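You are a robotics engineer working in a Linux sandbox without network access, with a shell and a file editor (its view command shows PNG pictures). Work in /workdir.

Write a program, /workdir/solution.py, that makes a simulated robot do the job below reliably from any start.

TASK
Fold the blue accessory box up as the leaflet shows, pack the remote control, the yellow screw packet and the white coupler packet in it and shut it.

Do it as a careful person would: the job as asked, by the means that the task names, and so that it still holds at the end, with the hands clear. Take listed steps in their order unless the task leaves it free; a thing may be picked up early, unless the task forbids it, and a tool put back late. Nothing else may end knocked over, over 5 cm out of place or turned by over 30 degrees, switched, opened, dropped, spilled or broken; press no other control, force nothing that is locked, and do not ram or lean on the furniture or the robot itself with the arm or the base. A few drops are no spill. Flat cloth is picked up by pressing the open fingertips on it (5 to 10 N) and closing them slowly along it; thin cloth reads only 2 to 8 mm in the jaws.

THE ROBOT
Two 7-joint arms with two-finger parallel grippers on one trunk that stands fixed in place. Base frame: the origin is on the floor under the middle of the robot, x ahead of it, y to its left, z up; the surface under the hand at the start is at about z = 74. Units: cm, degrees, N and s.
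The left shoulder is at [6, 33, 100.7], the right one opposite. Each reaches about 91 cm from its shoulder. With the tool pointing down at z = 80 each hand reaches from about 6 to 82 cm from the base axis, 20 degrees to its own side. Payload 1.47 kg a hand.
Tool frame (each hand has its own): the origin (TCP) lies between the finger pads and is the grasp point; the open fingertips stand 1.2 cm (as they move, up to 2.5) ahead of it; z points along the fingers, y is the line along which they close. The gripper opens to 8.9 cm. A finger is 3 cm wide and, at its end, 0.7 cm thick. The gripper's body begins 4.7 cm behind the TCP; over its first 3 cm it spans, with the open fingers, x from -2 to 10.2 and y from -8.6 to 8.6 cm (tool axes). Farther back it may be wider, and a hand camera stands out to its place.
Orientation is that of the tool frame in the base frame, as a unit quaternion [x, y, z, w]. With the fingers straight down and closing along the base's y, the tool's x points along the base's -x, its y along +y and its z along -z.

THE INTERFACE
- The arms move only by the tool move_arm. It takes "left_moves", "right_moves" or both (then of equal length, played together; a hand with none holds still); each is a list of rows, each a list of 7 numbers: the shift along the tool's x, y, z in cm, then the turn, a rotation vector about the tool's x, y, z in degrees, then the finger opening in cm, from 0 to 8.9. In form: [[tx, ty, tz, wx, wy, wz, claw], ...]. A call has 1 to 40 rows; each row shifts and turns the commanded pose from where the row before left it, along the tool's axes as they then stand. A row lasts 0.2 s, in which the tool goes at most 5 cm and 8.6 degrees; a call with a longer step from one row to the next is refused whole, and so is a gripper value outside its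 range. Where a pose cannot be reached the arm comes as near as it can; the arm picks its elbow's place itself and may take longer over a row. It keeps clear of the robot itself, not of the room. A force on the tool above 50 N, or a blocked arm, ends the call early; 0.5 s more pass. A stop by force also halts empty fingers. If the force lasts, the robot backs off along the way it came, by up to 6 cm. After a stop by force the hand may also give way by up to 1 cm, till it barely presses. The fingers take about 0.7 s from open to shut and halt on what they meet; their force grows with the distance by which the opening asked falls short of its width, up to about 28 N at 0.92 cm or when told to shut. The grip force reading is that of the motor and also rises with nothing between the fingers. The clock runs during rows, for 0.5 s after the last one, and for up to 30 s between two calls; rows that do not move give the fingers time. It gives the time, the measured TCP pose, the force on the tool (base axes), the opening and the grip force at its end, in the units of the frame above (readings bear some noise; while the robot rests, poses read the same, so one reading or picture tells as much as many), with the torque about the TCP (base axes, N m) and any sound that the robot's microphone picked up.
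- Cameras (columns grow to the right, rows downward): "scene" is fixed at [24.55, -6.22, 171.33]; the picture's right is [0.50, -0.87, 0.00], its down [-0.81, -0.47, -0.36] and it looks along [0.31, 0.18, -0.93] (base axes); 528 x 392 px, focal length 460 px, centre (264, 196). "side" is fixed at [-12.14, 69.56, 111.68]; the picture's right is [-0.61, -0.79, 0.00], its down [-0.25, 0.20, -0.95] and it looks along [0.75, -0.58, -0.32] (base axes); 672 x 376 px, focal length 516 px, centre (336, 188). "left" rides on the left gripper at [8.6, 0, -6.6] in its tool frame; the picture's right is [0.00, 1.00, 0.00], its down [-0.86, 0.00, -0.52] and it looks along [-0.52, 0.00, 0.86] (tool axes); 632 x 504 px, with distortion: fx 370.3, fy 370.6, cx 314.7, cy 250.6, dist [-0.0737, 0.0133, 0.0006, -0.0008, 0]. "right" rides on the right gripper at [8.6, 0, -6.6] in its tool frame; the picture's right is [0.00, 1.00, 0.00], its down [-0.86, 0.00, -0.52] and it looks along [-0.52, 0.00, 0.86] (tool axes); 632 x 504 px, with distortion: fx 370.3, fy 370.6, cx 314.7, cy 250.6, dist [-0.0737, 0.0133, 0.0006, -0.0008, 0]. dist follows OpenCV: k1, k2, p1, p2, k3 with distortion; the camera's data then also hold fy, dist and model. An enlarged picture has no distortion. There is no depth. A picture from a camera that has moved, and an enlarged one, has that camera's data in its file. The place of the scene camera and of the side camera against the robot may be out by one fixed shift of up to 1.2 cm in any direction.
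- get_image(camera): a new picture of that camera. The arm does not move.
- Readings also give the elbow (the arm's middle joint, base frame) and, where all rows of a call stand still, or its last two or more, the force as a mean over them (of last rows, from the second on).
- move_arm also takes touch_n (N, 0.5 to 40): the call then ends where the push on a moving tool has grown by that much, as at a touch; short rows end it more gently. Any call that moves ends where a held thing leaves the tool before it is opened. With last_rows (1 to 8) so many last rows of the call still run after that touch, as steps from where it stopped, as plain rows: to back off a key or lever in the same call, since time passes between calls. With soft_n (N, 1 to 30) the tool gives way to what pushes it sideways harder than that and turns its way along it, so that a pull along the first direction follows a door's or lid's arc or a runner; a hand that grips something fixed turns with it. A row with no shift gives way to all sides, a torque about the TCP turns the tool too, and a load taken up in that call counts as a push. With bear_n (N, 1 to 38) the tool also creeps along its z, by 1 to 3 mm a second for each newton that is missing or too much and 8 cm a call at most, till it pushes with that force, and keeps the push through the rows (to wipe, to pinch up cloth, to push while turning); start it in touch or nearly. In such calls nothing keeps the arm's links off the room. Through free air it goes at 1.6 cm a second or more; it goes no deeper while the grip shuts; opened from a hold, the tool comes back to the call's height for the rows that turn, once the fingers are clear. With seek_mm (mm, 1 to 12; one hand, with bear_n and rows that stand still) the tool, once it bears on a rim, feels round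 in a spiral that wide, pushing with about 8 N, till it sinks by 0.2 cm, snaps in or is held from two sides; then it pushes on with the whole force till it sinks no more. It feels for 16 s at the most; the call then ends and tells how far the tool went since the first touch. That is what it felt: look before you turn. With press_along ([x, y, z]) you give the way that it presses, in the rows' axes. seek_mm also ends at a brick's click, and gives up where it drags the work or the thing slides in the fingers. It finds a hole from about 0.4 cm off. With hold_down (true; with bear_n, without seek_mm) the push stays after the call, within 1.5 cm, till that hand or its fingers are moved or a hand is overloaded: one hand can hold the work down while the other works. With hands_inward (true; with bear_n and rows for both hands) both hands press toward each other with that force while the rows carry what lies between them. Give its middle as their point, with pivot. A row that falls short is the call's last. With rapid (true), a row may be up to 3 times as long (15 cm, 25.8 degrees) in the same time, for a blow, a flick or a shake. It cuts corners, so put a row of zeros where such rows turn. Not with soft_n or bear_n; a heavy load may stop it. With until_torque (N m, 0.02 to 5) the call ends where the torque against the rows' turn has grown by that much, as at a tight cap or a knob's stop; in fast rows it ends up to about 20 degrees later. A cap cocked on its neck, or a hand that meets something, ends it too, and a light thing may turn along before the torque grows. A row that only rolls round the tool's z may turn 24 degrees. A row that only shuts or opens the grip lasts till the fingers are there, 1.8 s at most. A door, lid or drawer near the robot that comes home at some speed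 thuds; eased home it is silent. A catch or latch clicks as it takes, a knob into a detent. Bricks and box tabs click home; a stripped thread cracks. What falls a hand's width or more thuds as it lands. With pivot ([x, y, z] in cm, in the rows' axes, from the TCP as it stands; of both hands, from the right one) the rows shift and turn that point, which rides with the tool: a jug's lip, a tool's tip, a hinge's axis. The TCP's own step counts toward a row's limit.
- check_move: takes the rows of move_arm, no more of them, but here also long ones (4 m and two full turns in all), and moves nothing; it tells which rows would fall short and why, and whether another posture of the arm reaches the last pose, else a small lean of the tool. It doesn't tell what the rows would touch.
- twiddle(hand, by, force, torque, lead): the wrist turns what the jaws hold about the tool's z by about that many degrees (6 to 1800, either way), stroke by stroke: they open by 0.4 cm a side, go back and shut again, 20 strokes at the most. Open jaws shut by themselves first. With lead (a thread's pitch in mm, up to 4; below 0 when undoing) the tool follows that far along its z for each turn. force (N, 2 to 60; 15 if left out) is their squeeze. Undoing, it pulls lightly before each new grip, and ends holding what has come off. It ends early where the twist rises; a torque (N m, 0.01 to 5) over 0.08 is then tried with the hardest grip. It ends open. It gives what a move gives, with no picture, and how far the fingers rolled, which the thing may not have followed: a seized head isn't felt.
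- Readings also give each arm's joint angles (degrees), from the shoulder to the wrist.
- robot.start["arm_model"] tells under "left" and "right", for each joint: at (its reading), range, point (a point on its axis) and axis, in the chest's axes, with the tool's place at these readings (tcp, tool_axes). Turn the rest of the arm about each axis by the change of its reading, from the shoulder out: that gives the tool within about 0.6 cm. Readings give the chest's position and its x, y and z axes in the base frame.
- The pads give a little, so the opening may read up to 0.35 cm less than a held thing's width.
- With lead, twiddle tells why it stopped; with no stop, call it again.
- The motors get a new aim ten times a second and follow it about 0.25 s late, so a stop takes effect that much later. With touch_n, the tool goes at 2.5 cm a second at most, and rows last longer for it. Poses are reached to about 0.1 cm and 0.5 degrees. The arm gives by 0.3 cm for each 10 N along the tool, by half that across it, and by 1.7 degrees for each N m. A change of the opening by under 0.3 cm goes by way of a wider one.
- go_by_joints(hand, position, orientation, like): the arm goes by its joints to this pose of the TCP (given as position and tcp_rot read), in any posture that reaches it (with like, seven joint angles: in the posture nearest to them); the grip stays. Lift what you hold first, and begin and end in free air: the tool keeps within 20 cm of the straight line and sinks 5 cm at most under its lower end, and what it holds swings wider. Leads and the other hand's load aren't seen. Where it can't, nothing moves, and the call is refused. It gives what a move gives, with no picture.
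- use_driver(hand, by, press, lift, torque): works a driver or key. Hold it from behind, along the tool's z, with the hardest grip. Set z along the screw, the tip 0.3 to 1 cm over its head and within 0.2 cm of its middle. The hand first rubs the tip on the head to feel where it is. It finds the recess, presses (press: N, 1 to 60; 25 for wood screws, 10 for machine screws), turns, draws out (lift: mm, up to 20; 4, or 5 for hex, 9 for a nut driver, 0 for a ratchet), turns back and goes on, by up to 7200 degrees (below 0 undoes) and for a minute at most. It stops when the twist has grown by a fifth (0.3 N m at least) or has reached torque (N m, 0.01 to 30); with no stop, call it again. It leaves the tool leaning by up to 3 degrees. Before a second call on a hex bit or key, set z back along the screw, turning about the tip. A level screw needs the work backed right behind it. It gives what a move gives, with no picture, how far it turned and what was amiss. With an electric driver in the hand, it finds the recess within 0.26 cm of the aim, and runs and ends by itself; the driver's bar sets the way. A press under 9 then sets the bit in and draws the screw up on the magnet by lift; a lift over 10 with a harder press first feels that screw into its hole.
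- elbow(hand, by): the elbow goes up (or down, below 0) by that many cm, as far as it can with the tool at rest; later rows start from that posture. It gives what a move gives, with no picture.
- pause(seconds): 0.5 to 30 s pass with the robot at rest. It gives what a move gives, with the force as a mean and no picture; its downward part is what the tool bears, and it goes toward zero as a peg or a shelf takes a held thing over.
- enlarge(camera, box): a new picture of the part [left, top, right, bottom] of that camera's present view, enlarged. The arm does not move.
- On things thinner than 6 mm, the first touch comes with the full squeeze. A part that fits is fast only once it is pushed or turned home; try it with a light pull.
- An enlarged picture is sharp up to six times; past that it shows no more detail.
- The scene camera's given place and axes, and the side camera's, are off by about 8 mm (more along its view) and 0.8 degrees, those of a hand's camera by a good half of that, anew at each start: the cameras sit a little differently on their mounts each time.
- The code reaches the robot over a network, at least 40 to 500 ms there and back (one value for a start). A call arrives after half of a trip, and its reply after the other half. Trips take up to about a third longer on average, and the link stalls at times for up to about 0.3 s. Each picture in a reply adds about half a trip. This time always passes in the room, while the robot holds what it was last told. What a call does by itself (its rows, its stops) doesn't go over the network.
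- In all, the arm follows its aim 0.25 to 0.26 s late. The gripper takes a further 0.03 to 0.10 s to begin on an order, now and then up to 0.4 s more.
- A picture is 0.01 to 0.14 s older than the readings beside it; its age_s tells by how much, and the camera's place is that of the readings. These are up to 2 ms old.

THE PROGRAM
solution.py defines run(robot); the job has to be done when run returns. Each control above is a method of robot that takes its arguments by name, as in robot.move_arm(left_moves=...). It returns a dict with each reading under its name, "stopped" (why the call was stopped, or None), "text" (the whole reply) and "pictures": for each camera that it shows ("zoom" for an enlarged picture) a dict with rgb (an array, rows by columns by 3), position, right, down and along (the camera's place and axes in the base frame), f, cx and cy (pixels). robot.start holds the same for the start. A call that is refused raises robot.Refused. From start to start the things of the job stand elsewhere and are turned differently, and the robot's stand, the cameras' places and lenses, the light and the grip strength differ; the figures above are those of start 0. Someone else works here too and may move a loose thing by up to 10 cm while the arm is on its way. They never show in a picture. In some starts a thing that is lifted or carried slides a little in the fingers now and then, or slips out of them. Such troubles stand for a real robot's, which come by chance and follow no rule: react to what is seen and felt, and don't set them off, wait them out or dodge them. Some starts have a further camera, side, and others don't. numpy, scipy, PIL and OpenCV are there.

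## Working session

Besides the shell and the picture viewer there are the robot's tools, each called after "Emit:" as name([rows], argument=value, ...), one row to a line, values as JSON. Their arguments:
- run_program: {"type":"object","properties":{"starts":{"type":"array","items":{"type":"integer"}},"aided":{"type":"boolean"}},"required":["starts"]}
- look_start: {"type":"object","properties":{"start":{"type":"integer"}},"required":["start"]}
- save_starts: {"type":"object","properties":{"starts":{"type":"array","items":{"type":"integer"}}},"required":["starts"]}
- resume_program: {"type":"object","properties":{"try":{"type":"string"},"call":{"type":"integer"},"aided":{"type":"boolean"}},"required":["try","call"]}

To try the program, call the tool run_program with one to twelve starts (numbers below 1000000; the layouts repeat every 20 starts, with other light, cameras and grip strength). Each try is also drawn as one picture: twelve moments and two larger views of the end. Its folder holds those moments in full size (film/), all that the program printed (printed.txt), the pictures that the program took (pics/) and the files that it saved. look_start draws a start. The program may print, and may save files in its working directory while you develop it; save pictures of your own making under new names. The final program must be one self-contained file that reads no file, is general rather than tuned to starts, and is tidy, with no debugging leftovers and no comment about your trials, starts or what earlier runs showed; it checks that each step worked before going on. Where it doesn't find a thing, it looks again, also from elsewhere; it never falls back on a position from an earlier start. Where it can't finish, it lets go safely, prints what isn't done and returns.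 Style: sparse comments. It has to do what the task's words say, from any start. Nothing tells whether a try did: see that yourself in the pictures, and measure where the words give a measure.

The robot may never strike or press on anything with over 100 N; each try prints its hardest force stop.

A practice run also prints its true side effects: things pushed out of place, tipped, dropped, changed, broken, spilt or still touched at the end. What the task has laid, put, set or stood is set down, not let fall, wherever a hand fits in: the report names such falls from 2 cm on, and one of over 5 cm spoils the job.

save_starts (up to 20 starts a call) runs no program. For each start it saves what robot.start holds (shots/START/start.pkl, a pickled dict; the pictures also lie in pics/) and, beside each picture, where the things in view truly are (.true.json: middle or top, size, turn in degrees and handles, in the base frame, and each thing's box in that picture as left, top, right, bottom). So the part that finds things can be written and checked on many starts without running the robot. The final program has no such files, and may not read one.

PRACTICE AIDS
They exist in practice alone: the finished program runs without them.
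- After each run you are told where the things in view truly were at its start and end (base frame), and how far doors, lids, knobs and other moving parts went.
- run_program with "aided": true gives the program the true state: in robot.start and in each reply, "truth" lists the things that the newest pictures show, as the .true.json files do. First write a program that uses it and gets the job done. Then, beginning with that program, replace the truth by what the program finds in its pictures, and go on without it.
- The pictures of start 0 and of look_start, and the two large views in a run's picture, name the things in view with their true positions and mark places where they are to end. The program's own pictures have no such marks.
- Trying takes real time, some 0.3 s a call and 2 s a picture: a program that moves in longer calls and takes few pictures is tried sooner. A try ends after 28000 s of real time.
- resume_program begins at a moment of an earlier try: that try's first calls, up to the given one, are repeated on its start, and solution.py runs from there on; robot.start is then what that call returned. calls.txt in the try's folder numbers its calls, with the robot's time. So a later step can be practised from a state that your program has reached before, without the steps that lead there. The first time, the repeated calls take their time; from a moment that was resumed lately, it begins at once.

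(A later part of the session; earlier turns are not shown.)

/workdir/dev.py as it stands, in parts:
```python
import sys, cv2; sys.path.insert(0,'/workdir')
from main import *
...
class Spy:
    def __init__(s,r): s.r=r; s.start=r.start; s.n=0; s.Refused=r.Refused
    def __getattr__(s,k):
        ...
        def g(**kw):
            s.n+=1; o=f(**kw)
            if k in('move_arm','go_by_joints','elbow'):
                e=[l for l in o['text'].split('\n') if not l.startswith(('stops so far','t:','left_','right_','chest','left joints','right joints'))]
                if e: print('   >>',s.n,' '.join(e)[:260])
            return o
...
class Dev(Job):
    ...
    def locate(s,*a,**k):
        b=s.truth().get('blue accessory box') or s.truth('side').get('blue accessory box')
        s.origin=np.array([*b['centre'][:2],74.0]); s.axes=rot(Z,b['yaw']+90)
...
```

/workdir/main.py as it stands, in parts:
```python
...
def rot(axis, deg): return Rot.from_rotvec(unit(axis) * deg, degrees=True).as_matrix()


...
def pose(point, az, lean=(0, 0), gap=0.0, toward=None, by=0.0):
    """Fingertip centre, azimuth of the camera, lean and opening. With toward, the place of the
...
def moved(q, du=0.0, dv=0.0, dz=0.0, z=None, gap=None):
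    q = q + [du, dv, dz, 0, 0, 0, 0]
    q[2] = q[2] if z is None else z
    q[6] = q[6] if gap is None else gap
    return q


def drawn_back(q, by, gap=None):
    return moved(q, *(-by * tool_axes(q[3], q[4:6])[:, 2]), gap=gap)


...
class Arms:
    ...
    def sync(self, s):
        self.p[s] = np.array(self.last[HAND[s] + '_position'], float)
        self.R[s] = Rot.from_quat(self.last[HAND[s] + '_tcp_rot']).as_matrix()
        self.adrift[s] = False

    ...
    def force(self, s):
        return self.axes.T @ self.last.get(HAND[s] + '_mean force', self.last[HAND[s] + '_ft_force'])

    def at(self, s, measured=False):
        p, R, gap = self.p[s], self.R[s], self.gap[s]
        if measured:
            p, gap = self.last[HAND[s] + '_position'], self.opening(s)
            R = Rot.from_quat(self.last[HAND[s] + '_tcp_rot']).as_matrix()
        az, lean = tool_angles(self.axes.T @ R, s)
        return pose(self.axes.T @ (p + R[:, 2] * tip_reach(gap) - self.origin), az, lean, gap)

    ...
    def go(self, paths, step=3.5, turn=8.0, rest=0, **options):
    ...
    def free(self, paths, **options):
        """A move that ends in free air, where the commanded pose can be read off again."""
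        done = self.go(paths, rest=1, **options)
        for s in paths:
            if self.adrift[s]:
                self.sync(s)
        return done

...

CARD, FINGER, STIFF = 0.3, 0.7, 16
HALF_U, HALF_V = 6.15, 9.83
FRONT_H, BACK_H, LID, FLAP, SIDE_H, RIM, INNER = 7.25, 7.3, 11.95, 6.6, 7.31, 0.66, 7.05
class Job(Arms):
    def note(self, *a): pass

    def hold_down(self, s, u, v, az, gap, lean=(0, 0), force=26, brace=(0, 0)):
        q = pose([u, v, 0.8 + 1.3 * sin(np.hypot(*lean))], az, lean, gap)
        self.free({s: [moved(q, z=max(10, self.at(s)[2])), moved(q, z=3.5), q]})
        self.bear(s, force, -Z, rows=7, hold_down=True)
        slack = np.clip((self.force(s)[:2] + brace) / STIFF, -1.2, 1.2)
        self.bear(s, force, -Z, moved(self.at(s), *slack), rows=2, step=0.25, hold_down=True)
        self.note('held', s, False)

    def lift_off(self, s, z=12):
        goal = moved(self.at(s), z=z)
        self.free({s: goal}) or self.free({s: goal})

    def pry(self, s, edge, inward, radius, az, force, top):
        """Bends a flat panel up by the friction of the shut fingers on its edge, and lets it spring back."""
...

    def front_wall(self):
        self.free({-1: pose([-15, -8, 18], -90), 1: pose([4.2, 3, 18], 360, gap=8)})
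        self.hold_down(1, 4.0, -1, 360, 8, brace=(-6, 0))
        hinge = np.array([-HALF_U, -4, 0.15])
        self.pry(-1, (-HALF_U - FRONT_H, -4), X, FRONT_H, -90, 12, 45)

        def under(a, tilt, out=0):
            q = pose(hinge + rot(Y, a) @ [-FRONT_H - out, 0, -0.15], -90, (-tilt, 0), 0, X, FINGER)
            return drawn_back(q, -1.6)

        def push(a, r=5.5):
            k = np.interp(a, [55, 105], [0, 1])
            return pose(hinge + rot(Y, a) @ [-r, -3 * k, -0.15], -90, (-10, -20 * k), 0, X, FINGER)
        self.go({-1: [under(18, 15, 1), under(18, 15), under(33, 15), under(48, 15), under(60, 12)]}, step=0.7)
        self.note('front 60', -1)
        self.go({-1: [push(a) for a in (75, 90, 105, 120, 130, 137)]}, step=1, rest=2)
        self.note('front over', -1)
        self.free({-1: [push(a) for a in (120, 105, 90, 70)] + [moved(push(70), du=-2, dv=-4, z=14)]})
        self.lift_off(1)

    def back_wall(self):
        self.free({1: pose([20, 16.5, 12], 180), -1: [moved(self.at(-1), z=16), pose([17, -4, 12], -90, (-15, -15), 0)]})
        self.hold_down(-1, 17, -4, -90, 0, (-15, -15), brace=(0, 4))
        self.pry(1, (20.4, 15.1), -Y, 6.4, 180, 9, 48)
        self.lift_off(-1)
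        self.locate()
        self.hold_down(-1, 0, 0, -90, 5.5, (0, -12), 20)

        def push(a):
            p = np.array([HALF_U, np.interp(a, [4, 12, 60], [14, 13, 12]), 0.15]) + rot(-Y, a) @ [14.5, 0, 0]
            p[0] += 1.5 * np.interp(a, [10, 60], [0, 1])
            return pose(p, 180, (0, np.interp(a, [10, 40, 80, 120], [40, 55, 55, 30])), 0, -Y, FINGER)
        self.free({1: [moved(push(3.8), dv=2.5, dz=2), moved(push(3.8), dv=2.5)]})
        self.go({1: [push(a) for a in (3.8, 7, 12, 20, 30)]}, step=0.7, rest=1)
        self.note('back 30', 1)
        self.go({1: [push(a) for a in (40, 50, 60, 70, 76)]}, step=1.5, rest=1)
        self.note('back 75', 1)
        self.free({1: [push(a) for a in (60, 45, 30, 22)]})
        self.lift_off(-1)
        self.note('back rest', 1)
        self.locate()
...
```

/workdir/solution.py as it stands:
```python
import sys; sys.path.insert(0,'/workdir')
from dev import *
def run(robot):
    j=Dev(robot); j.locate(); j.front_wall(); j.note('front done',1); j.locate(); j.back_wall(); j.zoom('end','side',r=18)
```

```bash
cd /workdir && python3 - <<'E'
s=open('main.py').read()
a=s.index("    def front_wall")
s=s[:a]+'''    def front_wall(self):
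        self.free({-1: pose([-15, -8, 18], -90), 1: pose([4.2, 3, 18], 360, (15, 0), 8)})
        self.hold_down(1, 3.0, -1.5, 360, 8, (15, 0), brace=(-6, 0))
        hinge = np.array([-HALF_U, -5, 0.15])
        self.pry(-1, (-HALF_U - FRONT_H, -5), X, FRONT_H, -90, 12, 45)

        def under(a, out=0.0):
            k = np.interp(a, [20, 60], [0, 1])
            q = pose(hinge + rot(Y, a) @ [-FRONT_H - out, -k, -0.15], -90, (-12, -10 * k), 0, X, RIB)
            return drawn_back(q, -1.5 - 0.5 * k)

        def push(a, r=5.5):
            k = np.interp(a, [55, 105], [0, 1])
            return pose(hinge + rot(Y, a) @ [-r, -2 * k, -0.15], -90, (-12, -20 * k), 0, X, FINGER)
        self.go({-1: [under(20, 1), under(20), under(33, -0.2), under(48, -0.3), under(62, -0.3)]}, step=0.7)
        self.note('front 60', -1)
        self.go({-1: [push(a) for a in (80, 92, 105, 120, 130, 139)]}, step=1, rest=20)
        self.note('front over', -1)
        self.free({-1: [push(a) for a in (120, 105, 90, 70)] + [moved(push(70), du=-2, dv=-4, z=14)]})
        self.lift_off(1)

    def back_wall(self):
        self.free({1: pose([20, 16.5, 12], 180), -1: [moved(self.at(-1), z=16), pose([17, -4, 12], -90, (-15, -15), 0)]})
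        self.hold_down(-1, 17, -4, -90, 0, (-15, -15), brace=(0, 4))
        self.pry(1, (20.4, 15.1), -Y, 6.4, 180, 8, 50)
        self.lift_off(-1)
        self.locate()
        self.hold_down(-1, 0, 0, -90, 5.5, (0, -12), 20)
        hinge = np.array([HALF_U, 11.7, 0.15])

        def under(a, deep):
            return pose(hinge + rot(-Y, a) @ [17.5 - deep, 0, 0] + [1.5, 0, -1.1 - np.interp(a, [20, 50], [0, 1])], 180, (0, 15), 0, -Y, FINGER)

        def push(a):
            return pose(hinge + rot(-Y, a) @ [15.5, -0.5, -0.15] + 1.4 * X, 180, (0, 22), 0, -Y, FINGER)
        self.free({1: [moved(under(5.3, -0.8), z=5), under(5.3, -0.8)]})
        for deep in np.arange(-0.4, 0.9, 0.15):
            self.go({1: under(5.3, deep)}, rest=2)
            self.note('wing edge', 1, False)
            if self.force(1)[0] > 2.5:
                break
        self.go({1: [under(a, deep) for a in (8, 12, 16, 20)]}, step=0.7)
        self.note('back 20', 1)
        self.go({1: [under(a, deep) for a in (25, 30, 35, 40)]}, step=1.0)
        self.note('back 40', 1)
        self.go({1: [under(a, deep) for a in (50, 60, 70)] + [push(86)]}, step=1.5, rest=1)
        self.note('back 75', 1)
        self.free({1: [under(a, 0) for a in (70, 60, 50)] + [under(38, -0.5)]})
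        self.lift_off(-1)
        self.note('back rest', 1)
        self.locate()
        self.hold_down(-1, 0, -21, -90, 8)
        self.go({1: [under(a, 0) for a in (45, 52, 60, 70)] + [push(a) for a in (86, 100, 115, 130, 140, 148)]}, step=1.5, rest=20)
        self.note('back over', 1)
        self.free({1: [push(a) for a in (130, 115, 100, 85, 72)] + [moved(push(72), dv=12)]})
        self.note('back done', 1)
'''
s=s.replace("CARD, FINGER, STIFF = 0.3, 0.7, 16","CARD, FINGER, RIB, STIFF = 0.3, 0.7, 1.4, 16")
open('main.py','w').write(s)
E
python3 tools/fake.py
```

```text
dry ok 117
```

Emit:
run_program(starts=[0], aided=true)

```text
start 0: the program ran to its end; ended at 124 s after 67 calls; force stops 1, the hardest at 50 N; side effects: accessory box right inner is still touched; picture: runs/022_start0/film.png
truly, at the start (base frame, cm): blue accessory box middle [38.7, 15.6, 74.1], turned -89.0 degrees; remote control middle [59.8, -2.4, 75.8], turned -82.0 degrees; blue accessory box inside top [39.1, 15.6, 74.3], turned -89.0 degrees; yellow screw packet middle [60.9, -9.7, 75.8], turned -82.0 degrees; white coupler packet middle [62.0, -17.1, 75.8], turned -82.0 degrees; blue accessory box left outer wall middle [38.4, 29.1, 74.1], turned to 0.0 degrees (shut 90.0, open 0.0); blue accessory box back wall middle [48.5, 15.8, 74.1], turned to -0.0 degrees (shut 90.0, open 0.0); blue accessory box left back ear middle [48.1, 28.1, 74.1], turned to 0.0 degrees (shut 90.0, open 0.0); blue accessory box left wall top middle [38.3, 33.1, 74.1], turned to 0.0 degrees (shut 90.0, open 0.0); blue accessory box front wall middle [28.9, 15.4, 74.1], turned to 0.0 degrees (shut 90.0, open 0.0); blue accessory box left front ear middle [28.7, 27.7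, 74.1], turned to -0.0 degrees (shut 90.0, open 0.0); blue accessory box left inner wall middle [38.2, 37.0, 74.1], turned to 0.0 degrees (shut 90.0, open 0.0); blue accessory box lid middle [58.1, 16.0, 74.1], turned to -0.0 degrees (shut 90.0, open 0.0); blue accessory box right inner wall middle [39.1, -5.8, 74.1], turned to 0.0 degrees (shut 90.0, open 0.0); blue accessory box left lid wing middle [57.9, 27.5, 74.1], turned to 0.0 degrees (shut 90.0, open 0.0); red t-shirt middle [37.0, -37.0, 77.3]
truly, at the end (base frame, cm): blue accessory box middle [39.1, 15.8, 74.2], turned -89.0 degrees; remote control middle [59.8, -2.4, 75.8], turned -82.0 degrees; blue accessory box inside top [39.5, 15.8, 74.3], turned -89.0 degrees; yellow screw packet middle [60.9, -9.7, 75.8], turned -82.0 degrees; white coupler packet middle [62.0, -17.1, 75.8], turned -82.0 degrees; blue accessory box right inner wall middle [39.5, -5.6, 74.1], turned to 0.4 degrees (shut 90.0, open 0.0); blue accessory box right wall top middle [39.4, -1.7, 74.1], turned to -0.3 degrees (shut 90.0, open 0.0); blue accessory box right outer wall middle [39.3, 2.3, 74.1], turned to -0.0 degrees (shut 90.0, open 0.0); blue accessory box right front ear middle [29.6, 3.4, 74.2], turned to 0.0 degrees (shut 90.0, open 0.0); blue accessory box right back ear middle [49.0, 3.7, 74.4], turned to 0.1 degrees (shut 90.0, open 0.0); blue accessory box left back ear middle [48.5, 28.2, 74.4], turned to 0.1 degrees (shut 90.0, open 0.0); goods board middle [59.9, -9.8, 74.5], turned -82.0 degrees; blue accessory box left lid wing middle [58.2, 27.3, 76.1], turned to 27.1 degrees (shut 90.0, open 0.0); blue accessory box left inner wall middle [38.7, 37.2, 74.2], turned to -0.0 degrees (shut 90.0, open 0.0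); blue accessory box right lid wing middle [58.7, 4.7, 74.9], turned to 0.2 degrees (shut 90.0, open 0.0); blue accessory box left wall top middle [38.8, 33.3, 74.2], turned to -0.0 degrees (shut 90.0, open 0.0)
truly, parts that move: blue accessory box left outer wall turns from 90 (shut) to 0 (open) degrees: 0 at the start, 0 to 0 on the way, 0 at the end; blue accessory box back wall turns from 90 (shut) to 0 (open) degrees: -0 at the start, -0.1 to 20.1 on the way, 3.4 at the end; blue accessory box left back ear turns from 90 (shut) to 0 (open) degrees: 0 at the start, 0 to 0.1 on the way, 0.1 at the end; blue accessory box left wall top turns from 90 (shut) to 0 (open) degrees: 0 at the start, 0 to 0 on the way, -0 at the end; blue accessory box front wall turns from 90 (shut) to 0 (open) degrees: 0 at the start, 0 to 0.1 on the way, 0.1 at the end; blue accessory box left front ear turns from 90 (shut) to 0 (open) degrees: -0 at the start, -0 to -0 on the way, 0 at the end; blue accessory box left inner wall turns from 90 (shut) to 0 (open) degrees: 0 at the start, 0 to 0 on the way, -0 at the end; blue accessory box lid turns from 90 (shut) to 0 (open) degrees: -0 at the start, -0.9 to 12.2 on the way, -0.8 at the end
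: r[-13.91  -5.34  16.66] F[ 0.5 -0.1 -0.1] g0.0 
   >> 11 right hand out of reach, approached as far as the arm can: row 1 (row 1: the arm would meet the other arm; short by 0.3 cm and 0.0 degrees)
[11] edge: r[-13.9   -5.33  16.66] F[0.  0.  0.2] g0.0 
   >> 12 right hand out of reach, approached as far as the arm can: row 1 (row 1: the arm would meet the other arm; short by 0.7 cm and 0.0 degrees)
[12] pried: r[-13.9   -5.33  16.66] F[ 0.7 -0.   0.5] g0.0  box[0.  0.  0.1] y0 t0
[14] sprung: r[-17.43  -5.09  -0.01] F[ 9.2 -3.8 24.5] g0.0  box[0.  0.  0.1] y0 t0
   >> 16 stopped in row 9 (right hand): the force on the tool passed its limit at 50 N (the readings are from after the stop); the commanded pose is now the measured one
[16] front 60: r[-17.43  -4.98  -0.07] F[-1.1 -1.7  2.6] g0.0  box[ 0.1 -0.   0.1] y0 t0
[18] front over: r[-2.72 -7.03  3.84] F[0.1 0.  0. ] g0.0  box[ 0.1 -0.   0.1] y0 t0
   >> 21 stopped in row 3 (left hand): the held thing left the tool; the commanded pose is now the measured one
[22] front done: l[ 2.63 -1.41 11.61] F[ 0.2 -0.3 -0.7] g8.0  box[ 0.1 -0.   0.1] y0 t0
[28] held: r[17.24 -3.78  0.65] F[-3.1 -3.5 25.2] g0.0 
[31] edge: l[20.35 15.96 -0.01] F[-2.8  6.8  4.7] g0.0 
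[32] pried: l[20.42 13.71  4.72] F[-4.7  8.3  7.3] g0.0 llw=49 box[0.3 0.2 0.2] y0 t0
[34] sprung: l[20.37 16.79  2.46] F[-0.3  0.6 -0.1] g0.0 llw=21 box[0.3 0.2 0.2] y0 t0
[40] held: r[ 0.01 -0.22  0.56] F[-1.7 -1.  18.8] g5.7 
[42] wing edge: l[25.47 12.42  0.5 ] F[ 0.1 -0.2  0.5] g0.0 
[43] wing edge: l[25.28 12.35  0.49] F[0.3 0.1 0.2] g0.0 
[44] wing edge: l[25.16 12.36  0.48] F[ 0.3  0.2 -0.2] g0.0 
[45] wing edge: l[25.08 12.39  0.45] F[ 2.4 -0.2  0.2] g0.0 
[46] wing edge: l[25.03 12.4   0.57] F[ 4.3 -0.2 -0.2] g0.0 
[47] back 20: l[24.07 12.37  4.75] F[ 3.8 -0.5 -0.7] g0.0 llw=28 bw=8 l=8 box[ 0.1 -0.   0.1] y0 t0
[49] back 40: l[20.79 12.45  9.35] F[ 2.2  0.2 -0.7] g0.0 llw=47 bw=20 l=12 box[ 0.1 -0.   0.1] y0 t0
[51] back 75: l[ 8.81 11.82 15.47] F[-0.2  0.1  0. ] g0.0 bw=3 llw=27 box[ 0.1 -0.   0.1] y0 t0
   >> 54 stopped in row 3 (right hand): the held thing left the tool; the commanded pose is now the measured one
[55] back rest: l[21.82 12.41  9.23] F[ 0.4 -0.6 -0.1] g0.0 llw=27 bw=3 box[ 0.1 -0.   0.4] y0 t3
[60] held: r[ -0.08 -21.33   0.2 ] F[-2.2 -2.5 24.8] g8.5 
[62] back over: l[-5.51 11.83  8.36] F[-0.2  0.   0.1] g0.0  box[0.  0.  0.2] y0 t0
[64] back done: l[12.63 23.92 14.57] F[-0.5  0.1 -0.9] g0.0 llw=27 box[0.  0.  0.2] y0 t0
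```

```bash
cd /workdir && python3 - <<'E'
s=open('dev.py').read()
s=s.replace("s.n+=1; o=f(**kw)","s.n+=1; o=f(**kw)\n            if k!='get_image' and k!='enlarge': s.log.append((k,kw,{a:b for a,b in o.items() if a not in('pictures','truth')})); pickle.dump(s.log,open('log.pkl','wb'))")
s=s.replace("s.n=0; s.Refused","s.n=0; s.log=[('start',{},{a:b for a,b in r.start.items() if a not in('pictures','truth')})]; s.Refused").replace("import sys, cv2;","import sys, cv2, pickle;")
s=s.replace("if e: print('   >>',s.n,' '.join(e)[:260])","if e: print('   >>',s.n,' '.join(e).replace('out of reach, approached as far as the arm can','short').replace('; the commanded pose is now the measured one','').replace('the arm would','')[:170])")
open('dev.py','w').write(s)
E
cat > solution.py <<'E'
import sys; sys.path.insert(0,'/workdir')
from dev import *
def run(robot):
    j=Dev(robot); j.origin=np.array([0,0,82.])
    def probe(s,a,b):
        j.free({s:a}); j.sync(s); j.go({s:b},step=1.5); j.sync(s); j.free({s:a}); j.sync(s); j.free({s:a})
    P=pose
    j.free({1:P([43,15,0],360,gap=8),-1:P([30,-15,10],-90)})
    probe(-1,P([25,-5,0],-90),P([25,25,0],-90))
    probe(-1,P([43,-10,0],-90),P([43,15,0],-90))
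    probe(-1,P([43,-10,0],-90,(0,-30)),P([43,15,0],-90,(0,-30)))
    probe(-1,P([60,-10,0],-90),P([45,14,0],-90))
    probe(-1,P([25,-5,12],-90),P([25,25,12],-90))
    j.free({1:P([45,35,5],450),-1:P([30,-15,10],-90)})
    probe(-1,P([25,0,0],-90),P([0,0,0],-90))
    probe(-1,P([25,10,0],-90,(-35,0)),P([10,10,0],-90,(-35,0)))
    j.free({-1:P([43,10,0],0,gap=8)})
    probe(1,P([43,32,0],450),P([43,10,0],450))
    probe(1,P([28,25,0],450),P([28,-10,0],450))
    probe(1,P([28,25,0],450),P([10,30,0],450))
    probe(1,P([28,25,0],270),P([10,30,0],270))
    probe(1,P([43,32,0],180,(0,45)),P([43,10,0],180,(0,45)))
    probe(1,P([43,32,0],180),P([43,10,0],180))
    j.free({-1:P([43,-20,5],-90)})
    probe(1,P([40,25,12],180,(0,90)),P([40,-5,12],180,(0,90)))
    probe(1,P([60,20,0],180),P([85,20,0],180))
E
python3 tools/fake.py
```

```text
dry ok 157
```

Emit:
run_program(starts=[0], aided=true)

```text
start 0: the program ran to its end; ended at 154 s after 64 calls; force stops 1, the hardest at 57 N; side effects: none; picture: runs/023_start0/film.png
truly, at the start (base frame, cm): blue accessory box middle [38.7, 15.6, 74.1], turned -89.0 degrees; remote control middle [59.8, -2.4, 75.8], turned -82.0 degrees; blue accessory box inside top [39.1, 15.6, 74.3], turned -89.0 degrees; yellow screw packet middle [60.9, -9.7, 75.8], turned -82.0 degrees; white coupler packet middle [62.0, -17.1, 75.8], turned -82.0 degrees; blue accessory box left outer wall middle [38.4, 29.1, 74.1], turned to 0.0 degrees (shut 90.0, open 0.0); blue accessory box back wall middle [48.5, 15.8, 74.1], turned to -0.0 degrees (shut 90.0, open 0.0); blue accessory box left back ear middle [48.1, 28.1, 74.1], turned to 0.0 degrees (shut 90.0, open 0.0); blue accessory box left wall top middle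 [38.3, 33.1, 74.1], turned to 0.0 degrees (shut 90.0, open 0.0); blue accessory box front wall middle [28.9, 15.4, 74.1], turned to 0.0 degrees (shut 90.0, open 0.0); blue accessory box left front ear middle [28.7, 27.7, 74.1], turned to -0.0 degrees (shut 90.0, open 0.0); blue accessory box left inner wall middle [38.2, 37.0, 74.1], turned to 0.0 degrees (shut 90.0, open 0.0); blue accessory box lid middle [58.1, 16.0, 74.1], turned to -0.0 degrees (shut 90.0, open 0.0); blue accessory box right inner wall middle [39.1, -5.8, 74.1], turned to 0.0 degrees (shut 90.0, open 0.0); blue accessory box left lid wing middle [57.9, 27.5, 74.1], turned to 0.0 degrees (shut 90.0, open 0.0); red t-shirt middle [37.0, -37.0, 77.3]
truly, at the end (base frame, cm): blue accessory box middle [38.7, 15.6, 74.1], turned -89.0 degrees; remote control middle [59.8, -2.4, 75.8], turned -82.0 degrees; blue accessory box inside top [39.1, 15.6, 74.3], turned -89.0 degrees; yellow screw packet middle [60.9, -9.7, 75.8], turned -82.0 degrees; white coupler packet middle [62.0, -17.1, 75.8], turned -82.0 degrees; blue accessory box lid middle [58.1, 16.0, 74.1], turned to -0.0 degrees (shut 90.0, open 0.0); blue accessory box left lid wing middle [57.9, 27.5, 74.1], turned to 0.0 degrees (shut 90.0, open 0.0); blue accessory box tuck flap middle [67.4, 16.2, 74.1], turned to -0.0 degrees (shut 90.0, open 0.0); blue accessory box back wall middle [48.5, 15.8, 74.1], turned to -0.0 degrees (shut 90.0, open 0.0); blue accessory box left back ear middle [48.1, 28.1, 74.1], turned to 0.0 degrees (shut 90.0, open 0.0); red t-shirt middle [37.0, -37.0, 77.3]; blue accessory box right lid wing middle [58.4, 4.6, 74.1], turned to 0.0 degrees (shut 90.0, open 0.0); grey washing basket middle [38.0, -37.6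, 76.0], turned -90.0 degrees; blue accessory box right inner wall middle [39.1, -5.8, 74.1], turned to 0.0 degrees (shut 90.0, open 0.0); blue accessory box right back ear middle [48.6, 3.6, 74.1], turned to 0.0 degrees (shut 90.0, open 0.0); box leaflet middle [83.4, 19.6, 87.3], turned -93.0 degrees
truly, parts that move: blue accessory box left outer wall turns from 90 (shut) to 0 (open) degrees: 0 at the start, 0 to 0 on the way, 0 at the end; blue accessory box back wall turns from 90 (shut) to 0 (open) degrees: -0 at the start, -0 to -0 on the way, -0 at the end; blue accessory box left back ear turns from 90 (shut) to 0 (open) degrees: 0 at the start, 0 to 0 on the way, 0 at the end; blue accessory box left wall top turns from 90 (shut) to 0 (open) degrees: 0 at the start, 0 to 0 on the way, 0 at the end; blue accessory box front wall turns from 90 (shut) to 0 (open) degrees: 0 at the start, 0 to 0 on the way, 0 at the end; blue accessory box left front ear turns from 90 (shut) to 0 (open) degrees: -0 at the start, -0 to -0 on the way, -0 at the end; blue accessory box left inner wall turns from 90 (shut) to 0 (open) degrees: 0 at the start, 0 to 0 on the way, 0 at the end; blue accessory box lid turns from 90 (shut) to 0 (open) degrees: -0 at the start, -0 to -0 on the way, -0 at the end
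   >> 7 right hand short: row 12 (row 12:  meet the other arm; short by 0.4 cm and 0.0 degrees)
   >> 15 right hand short: row 16 (row 16:  meet the other arm; short by 1.6 cm and 0.0 degrees)
   >> 19 right hand short: row 14 (row 14:  meet the other arm; short by 0.6 cm and 0.0 degrees)
   >> 28 right hand short: row 8 (row 8:  meet the robot's body; short by 0.5 cm and 0.0 degrees)
   >> 33 left hand short: row 10 (row 10:  meet the other arm; short by 0.5 cm and 0.0 degrees)
   >> 37 left hand short: row 10 (row 10:  meet the other arm; short by 0.4 cm and 0.0 degrees)
   >> 41 left hand short: row 8 (row 8: joint 2, 4 at its end (1 is at the shoulder); short by 1.6 cm and 0.0 degrees)
   >> 45 left hand short: row 8 (row 8: joint 2, 4 at its end (1 is at the shoulder); short by 1.8 cm and 0.0 degrees)
   >> 49 stopped in row 15 (right hand): the force on the tool passed its limit at 57 N (the readings are from after the stop) (hand on the other arm)
   >> 53 left hand short: row 13 (row 13:  meet the other arm; short by 1.0 cm and 0.0 degrees)
   >> 62 left hand short: row 12 (row 12: joint 1 at its end (1 is at the shoulder); short by 0.9 cm and 0.0 degrees)
```

```bash
cd /workdir; ls; cat main.py
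```

```text
__pycache__
dev.py
lib.py
main.py
pics
runs
shots
solution.py
start0
tools
import numpy as np
from scipy.spatial.transform import Rotation as Rot

X, Y, Z = np.eye(3)
HAND = {1: 'left', -1: 'right'}


def sin(a): return np.sin(np.radians(a))
def cos(a): return np.cos(np.radians(a))
def unit(a): return np.asarray(a, float) / np.linalg.norm(a)
def rot(axis, deg): return Rot.from_rotvec(unit(axis) * deg, degrees=True).as_matrix()


def tip_reach(gap):
    a = np.linspace(0, 0.85, 50)
    gaps = 2 * (0.8997 + 3.5465 * np.cos(a) - 4.2039 * np.sin(a))
    return float(np.interp(-gap, -gaps, 1.2 + 3.5465 * np.sin(a) + 4.2039 * (np.cos(a) - 1)))


def tool_axes(az, lean):
    down = np.array([[cos(az), sin(az), 0], [sin(az), -cos(az), 0], [0, 0, -1]])
    return Rot.from_rotvec([-lean[1], lean[0], 0], degrees=True).as_matrix() @ down


def tool_angles(R, side):
    up = -R[:, 2]
    lean = up[:2] / max(np.hypot(*up[:2]), 1e-9) * np.degrees(np.arctan2(np.hypot(*up[:2]), up[2]))
    x = Rot.from_rotvec([lean[1], -lean[0], 0], degrees=True).apply(R[:, 0])
    mid = 320 if side > 0 else 40
    return (np.degrees(np.arctan2(x[1], x[0])) - mid + 180) % 360 + mid - 180, lean


def pose(point, az, lean=(0, 0), gap=0.0, toward=None, by=0.0):
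    """Fingertip centre, azimuth of the camera, lean and opening. With toward, the place of the
    fingertips that lies by that much along the closing line goes to the point."""
    p = np.array(point, float)
    if toward is not None:
        y = tool_axes(az, lean)[:, 1]
        p -= y * by * np.sign(y @ toward)
    return np.array([*p, az, *lean, gap], float)


def moved(q, du=0.0, dv=0.0, dz=0.0, z=None, gap=None):
    q = q + [du, dv, dz, 0, 0, 0, 0]
    q[2] = q[2] if z is None else z
    q[6] = q[6] if gap is None else gap
    return q


def drawn_back(q, by, gap=None):
    return moved(q, *(-by * tool_axes(q[3], q[4:6])[:, 2]), gap=gap)


def mirror(az, side):
    return az if side > 0 else 360 - az


class Arms:
    def __init__(self, robot):
        self.robot, self.last = robot, robot.start
        self.origin, self.axes = np.array([0, 0, 74.0]), np.eye(3)
        self.p, self.R, self.gap, self.adrift = {}, {}, {}, {}
        for s in HAND:
            self.sync(s)
            gap = self.opening(s)
            self.gap[s] = min(gap, 8.9) if gap > 0.1 else 0.0

    def sync(self, s):
        self.p[s] = np.array(self.last[HAND[s] + '_position'], float)
        self.R[s] = Rot.from_quat(self.last[HAND[s] + '_tcp_rot']).as_matrix()
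        self.adrift[s] = False

    def opening(self, s):
        return self.last[HAND[s] + '_finger_gap']

    def force(self, s):
        return self.axes.T @ self.last.get(HAND[s] + '_mean force', self.last[HAND[s] + '_ft_force'])

    def at(self, s, measured=False):
        p, R, gap = self.p[s], self.R[s], self.gap[s]
        if measured:
            p, gap = self.last[HAND[s] + '_position'], self.opening(s)
            R = Rot.from_quat(self.last[HAND[s] + '_tcp_rot']).as_matrix()
        az, lean = tool_angles(self.axes.T @ R, s)
        return pose(self.axes.T @ (p + R[:, 2] * tip_reach(gap) - self.origin), az, lean, gap)

    def tcp(self, q):
        R = self.axes @ tool_axes(q[3], q[4:6])
        return self.origin + self.axes @ q[:3] - R[:, 2] * tip_reach(q[6]), R

    def go(self, paths, step=3.5, turn=8.0, rest=0, **options):
        paths = {s: np.vstack([self.at(s), *np.atleast_2d(path)]) for s, path in paths.items()}
        track = {s: [] for s in paths}
        for i in range(1, max(map(len, paths.values()))):
            legs = {s: (path[min(i - 1, len(path) - 1)], path[min(i, len(path) - 1)]) for s, path in paths.items()}
            n = 1
            for a, b in legs.values():
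                n = max(n, np.linalg.norm((b - a)[:3]) / step, (abs(b[3] - a[3]) + np.linalg.norm((b - a)[4:6])) / turn)
            n = int(np.ceil(n - 1e-6))
            for s, (a, b) in legs.items():
                for k in range(1, n + 1):
                    q = a + (b - a) * k / n
                    if abs(b[6] - a[6]) < 0.31 * n:
                        q[6] = a[6] + np.clip(b[6] - a[6], -0.31 * k, 0.31 * k)
                    track[s].append(q)
        for s in track:
            track[s] += track[s][-1:] * rest
        for first in range(0, len(next(iter(track.values()))), 40):
            moves = {HAND[s] + '_moves': [self.row(s, q) for q in t[first:first + 40]] for s, t in track.items()}
            self.last = self.robot.move_arm(**moves, **options)
            if self.last['stopped'] or 'bear_n' in options:
                for s in track:
                    self.sync(s)
                    self.adrift[s] = True
            if self.last['stopped']:
                return False
        return True

    def row(self, s, q):
        p, R = self.tcp(q)
        row = [*(self.R[s].T @ (p - self.p[s])), *Rot.from_matrix(self.R[s].T @ R).as_rotvec(degrees=True), q[6]]
        self.p[s], self.R[s], self.gap[s] = p, R, q[6]
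        return [round(float(x), 5) for x in row]

    def free(self, paths, **options):
        """A move that ends in free air, where the commanded pose can be read off again."""
        done = self.go(paths, rest=1, **options)
        for s in paths:
            if self.adrift[s]:
                self.sync(s)
        return done

    def bear(self, s, force, along, path=None, rows=6, **options):
        along = self.R[s].T @ self.axes @ unit(along)
        return self.go({s: self.at(s) if path is None else path}, rest=rows, bear_n=force,
                       press_along=[float(x) for x in along], **options)


CARD, FINGER, RIB, STIFF = 0.3, 0.7, 1.4, 16
HALF_U, HALF_V = 6.15, 9.83
FRONT_H, BACK_H, LID, FLAP, SIDE_H, RIM, INNER = 7.25, 7.3, 11.95, 6.6, 7.31, 0.66, 7.05


class Job(Arms):
    def note(self, *a): pass

    def hold_down(self, s, u, v, az, gap, lean=(0, 0), force=26, brace=(0, 0)):
        q = pose([u, v, 0.8 + 1.3 * sin(np.hypot(*lean))], az, lean, gap)
        self.free({s: [moved(q, z=max(10, self.at(s)[2])), moved(q, z=3.5), q]})
        self.bear(s, force, -Z, rows=7, hold_down=True)
        slack = np.clip((self.force(s)[:2] + brace) / STIFF, -1.2, 1.2)
        self.bear(s, force, -Z, moved(self.at(s), *slack), rows=2, step=0.25, hold_down=True)
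        self.note('held', s, False)

    def lift_off(self, s, z=12):
        goal = moved(self.at(s), z=z)
        self.free({s: goal}) or self.free({s: goal})

    def pry(self, s, edge, inward, radius, az, force, top):
        """Bends a flat panel up by the friction of the shut fingers on its edge, and lets it spring back."""
        def corner(a, deep, z=0.0):
            p = np.array([*edge, z]) + radius * inward + (radius - deep) * (sin(a) * Z - cos(a) * inward)
            return pose(p, az, (0, 0), 0, inward, FINGER)

        start = corner(0, -0.7, 0.45)
        self.free({s: [moved(start, z=max(8, self.at(s)[2])), moved(start, z=3), start]})
        self.bear(s, 4, -Z, rows=8)
        z, deep = self.at(s)[2] + 0.03, 0.1
        for _ in range(4):
            deep += 0.3
            self.go({s: corner(0, deep, z)}, step=0.3, rest=2)
            push = -self.force(s) @ inward - 0.4 * self.force(s)[2]
            self.note('edge', s, False)
            if push > 2.5:
                break
        deep += (force - push) / STIFF
        path, a = [corner(0, deep, z + 0.1)], 0
        while a < top:
            a += np.degrees(np.interp(radius * sin(a), [0, 1, 2], [0.25, 0.4, 0.6]) / radius)
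            path.append(corner(a, deep, z + 0.1))
        self.go({s: path})
        self.note('pried', s)
        self.free({s: [corner(0.8 * top, deep), corner(0.6 * top, -0.3), corner(0.4 * top, -1.5)]}, step=1)
        self.note('sprung', s)

    def front_wall(self):
        self.free({-1: pose([-15, -8, 18], -90), 1: pose([4.2, 3, 18], 360, (15, 0), 8)})
        self.hold_down(1, 3.0, -1.5, 360, 8, (15, 0), brace=(-6, 0))
        hinge = np.array([-HALF_U, -5, 0.15])
        self.pry(-1, (-HALF_U - FRONT_H, -5), X, FRONT_H, -90, 12, 45)

        def under(a, out=0.0):
            k = np.interp(a, [20, 60], [0, 1])
            q = pose(hinge + rot(Y, a) @ [-FRONT_H - out, -k, -0.15], -90, (-12, -10 * k), 0, X, RIB)
            return drawn_back(q, -1.5 - 0.5 * k)

        def push(a, r=5.5):
            k = np.interp(a, [55, 105], [0, 1])
            return pose(hinge + rot(Y, a) @ [-r, -2 * k, -0.15], -90, (-12, -20 * k), 0, X, FINGER)
        self.go({-1: [under(20, 1), under(20), under(33, -0.2), under(48, -0.3), under(62, -0.3)]}, step=0.7)
        self.note('front 60', -1)
        self.go({-1: [push(a) for a in (80, 92, 105, 120, 130, 139)]}, step=1, rest=20)
        self.note('front over', -1)
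        self.free({-1: [push(a) for a in (120, 105, 90, 70)] + [moved(push(70), du=-2, dv=-4, z=14)]})
        self.lift_off(1)

    def back_wall(self):
        self.free({1: pose([20, 16.5, 12], 180), -1: [moved(self.at(-1), z=16), pose([17, -4, 12], -90, (-15, -15), 0)]})
        self.hold_down(-1, 17, -4, -90, 0, (-15, -15), brace=(0, 4))
        self.pry(1, (20.4, 15.1), -Y, 6.4, 180, 8, 50)
        self.lift_off(-1)
        self.locate()
        self.hold_down(-1, 0, 0, -90, 5.5, (0, -12), 20)
        hinge = np.array([HALF_U, 11.7, 0.15])

        def under(a, deep):
            return pose(hinge + rot(-Y, a) @ [17.5 - deep, 0, 0] + [1.5, 0, -1.1 - np.interp(a, [20, 50], [0, 1])], 180, (0, 15), 0, -Y, FINGER)

        def push(a):
            return pose(hinge + rot(-Y, a) @ [15.5, -0.5, -0.15] + 1.4 * X, 180, (0, 22), 0, -Y, FINGER)
        self.free({1: [moved(under(5.3, -0.8), z=5), under(5.3, -0.8)]})
        for deep in np.arange(-0.4, 0.9, 0.15):
            self.go({1: under(5.3, deep)}, rest=2)
            self.note('wing edge', 1, False)
            if self.force(1)[0] > 2.5:
                break
        self.go({1: [under(a, deep) for a in (8, 12, 16, 20)]}, step=0.7)
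        self.note('back 20', 1)
        self.go({1: [under(a, deep) for a in (25, 30, 35, 40)]}, step=1.0)
        self.note('back 40', 1)
        self.go({1: [under(a, deep) for a in (50, 60, 70)] + [push(86)]}, step=1.5, rest=1)
        self.note('back 75', 1)
        self.free({1: [under(a, 0) for a in (70, 60, 50)] + [under(38, -0.5)]})
        self.lift_off(-1)
        self.note('back rest', 1)
        self.locate()
        self.hold_down(-1, 0, -21, -90, 8)
        self.go({1: [under(a, 0) for a in (45, 52, 60, 70)] + [push(a) for a in (86, 100, 115, 130, 140, 148)]}, step=1.5, rest=20)
        self.note('back over', 1)
        self.free({1: [push(a) for a in (130, 115, 100, 85, 72)] + [moved(push(72), dv=12)]})
        self.note('back done', 1)
```

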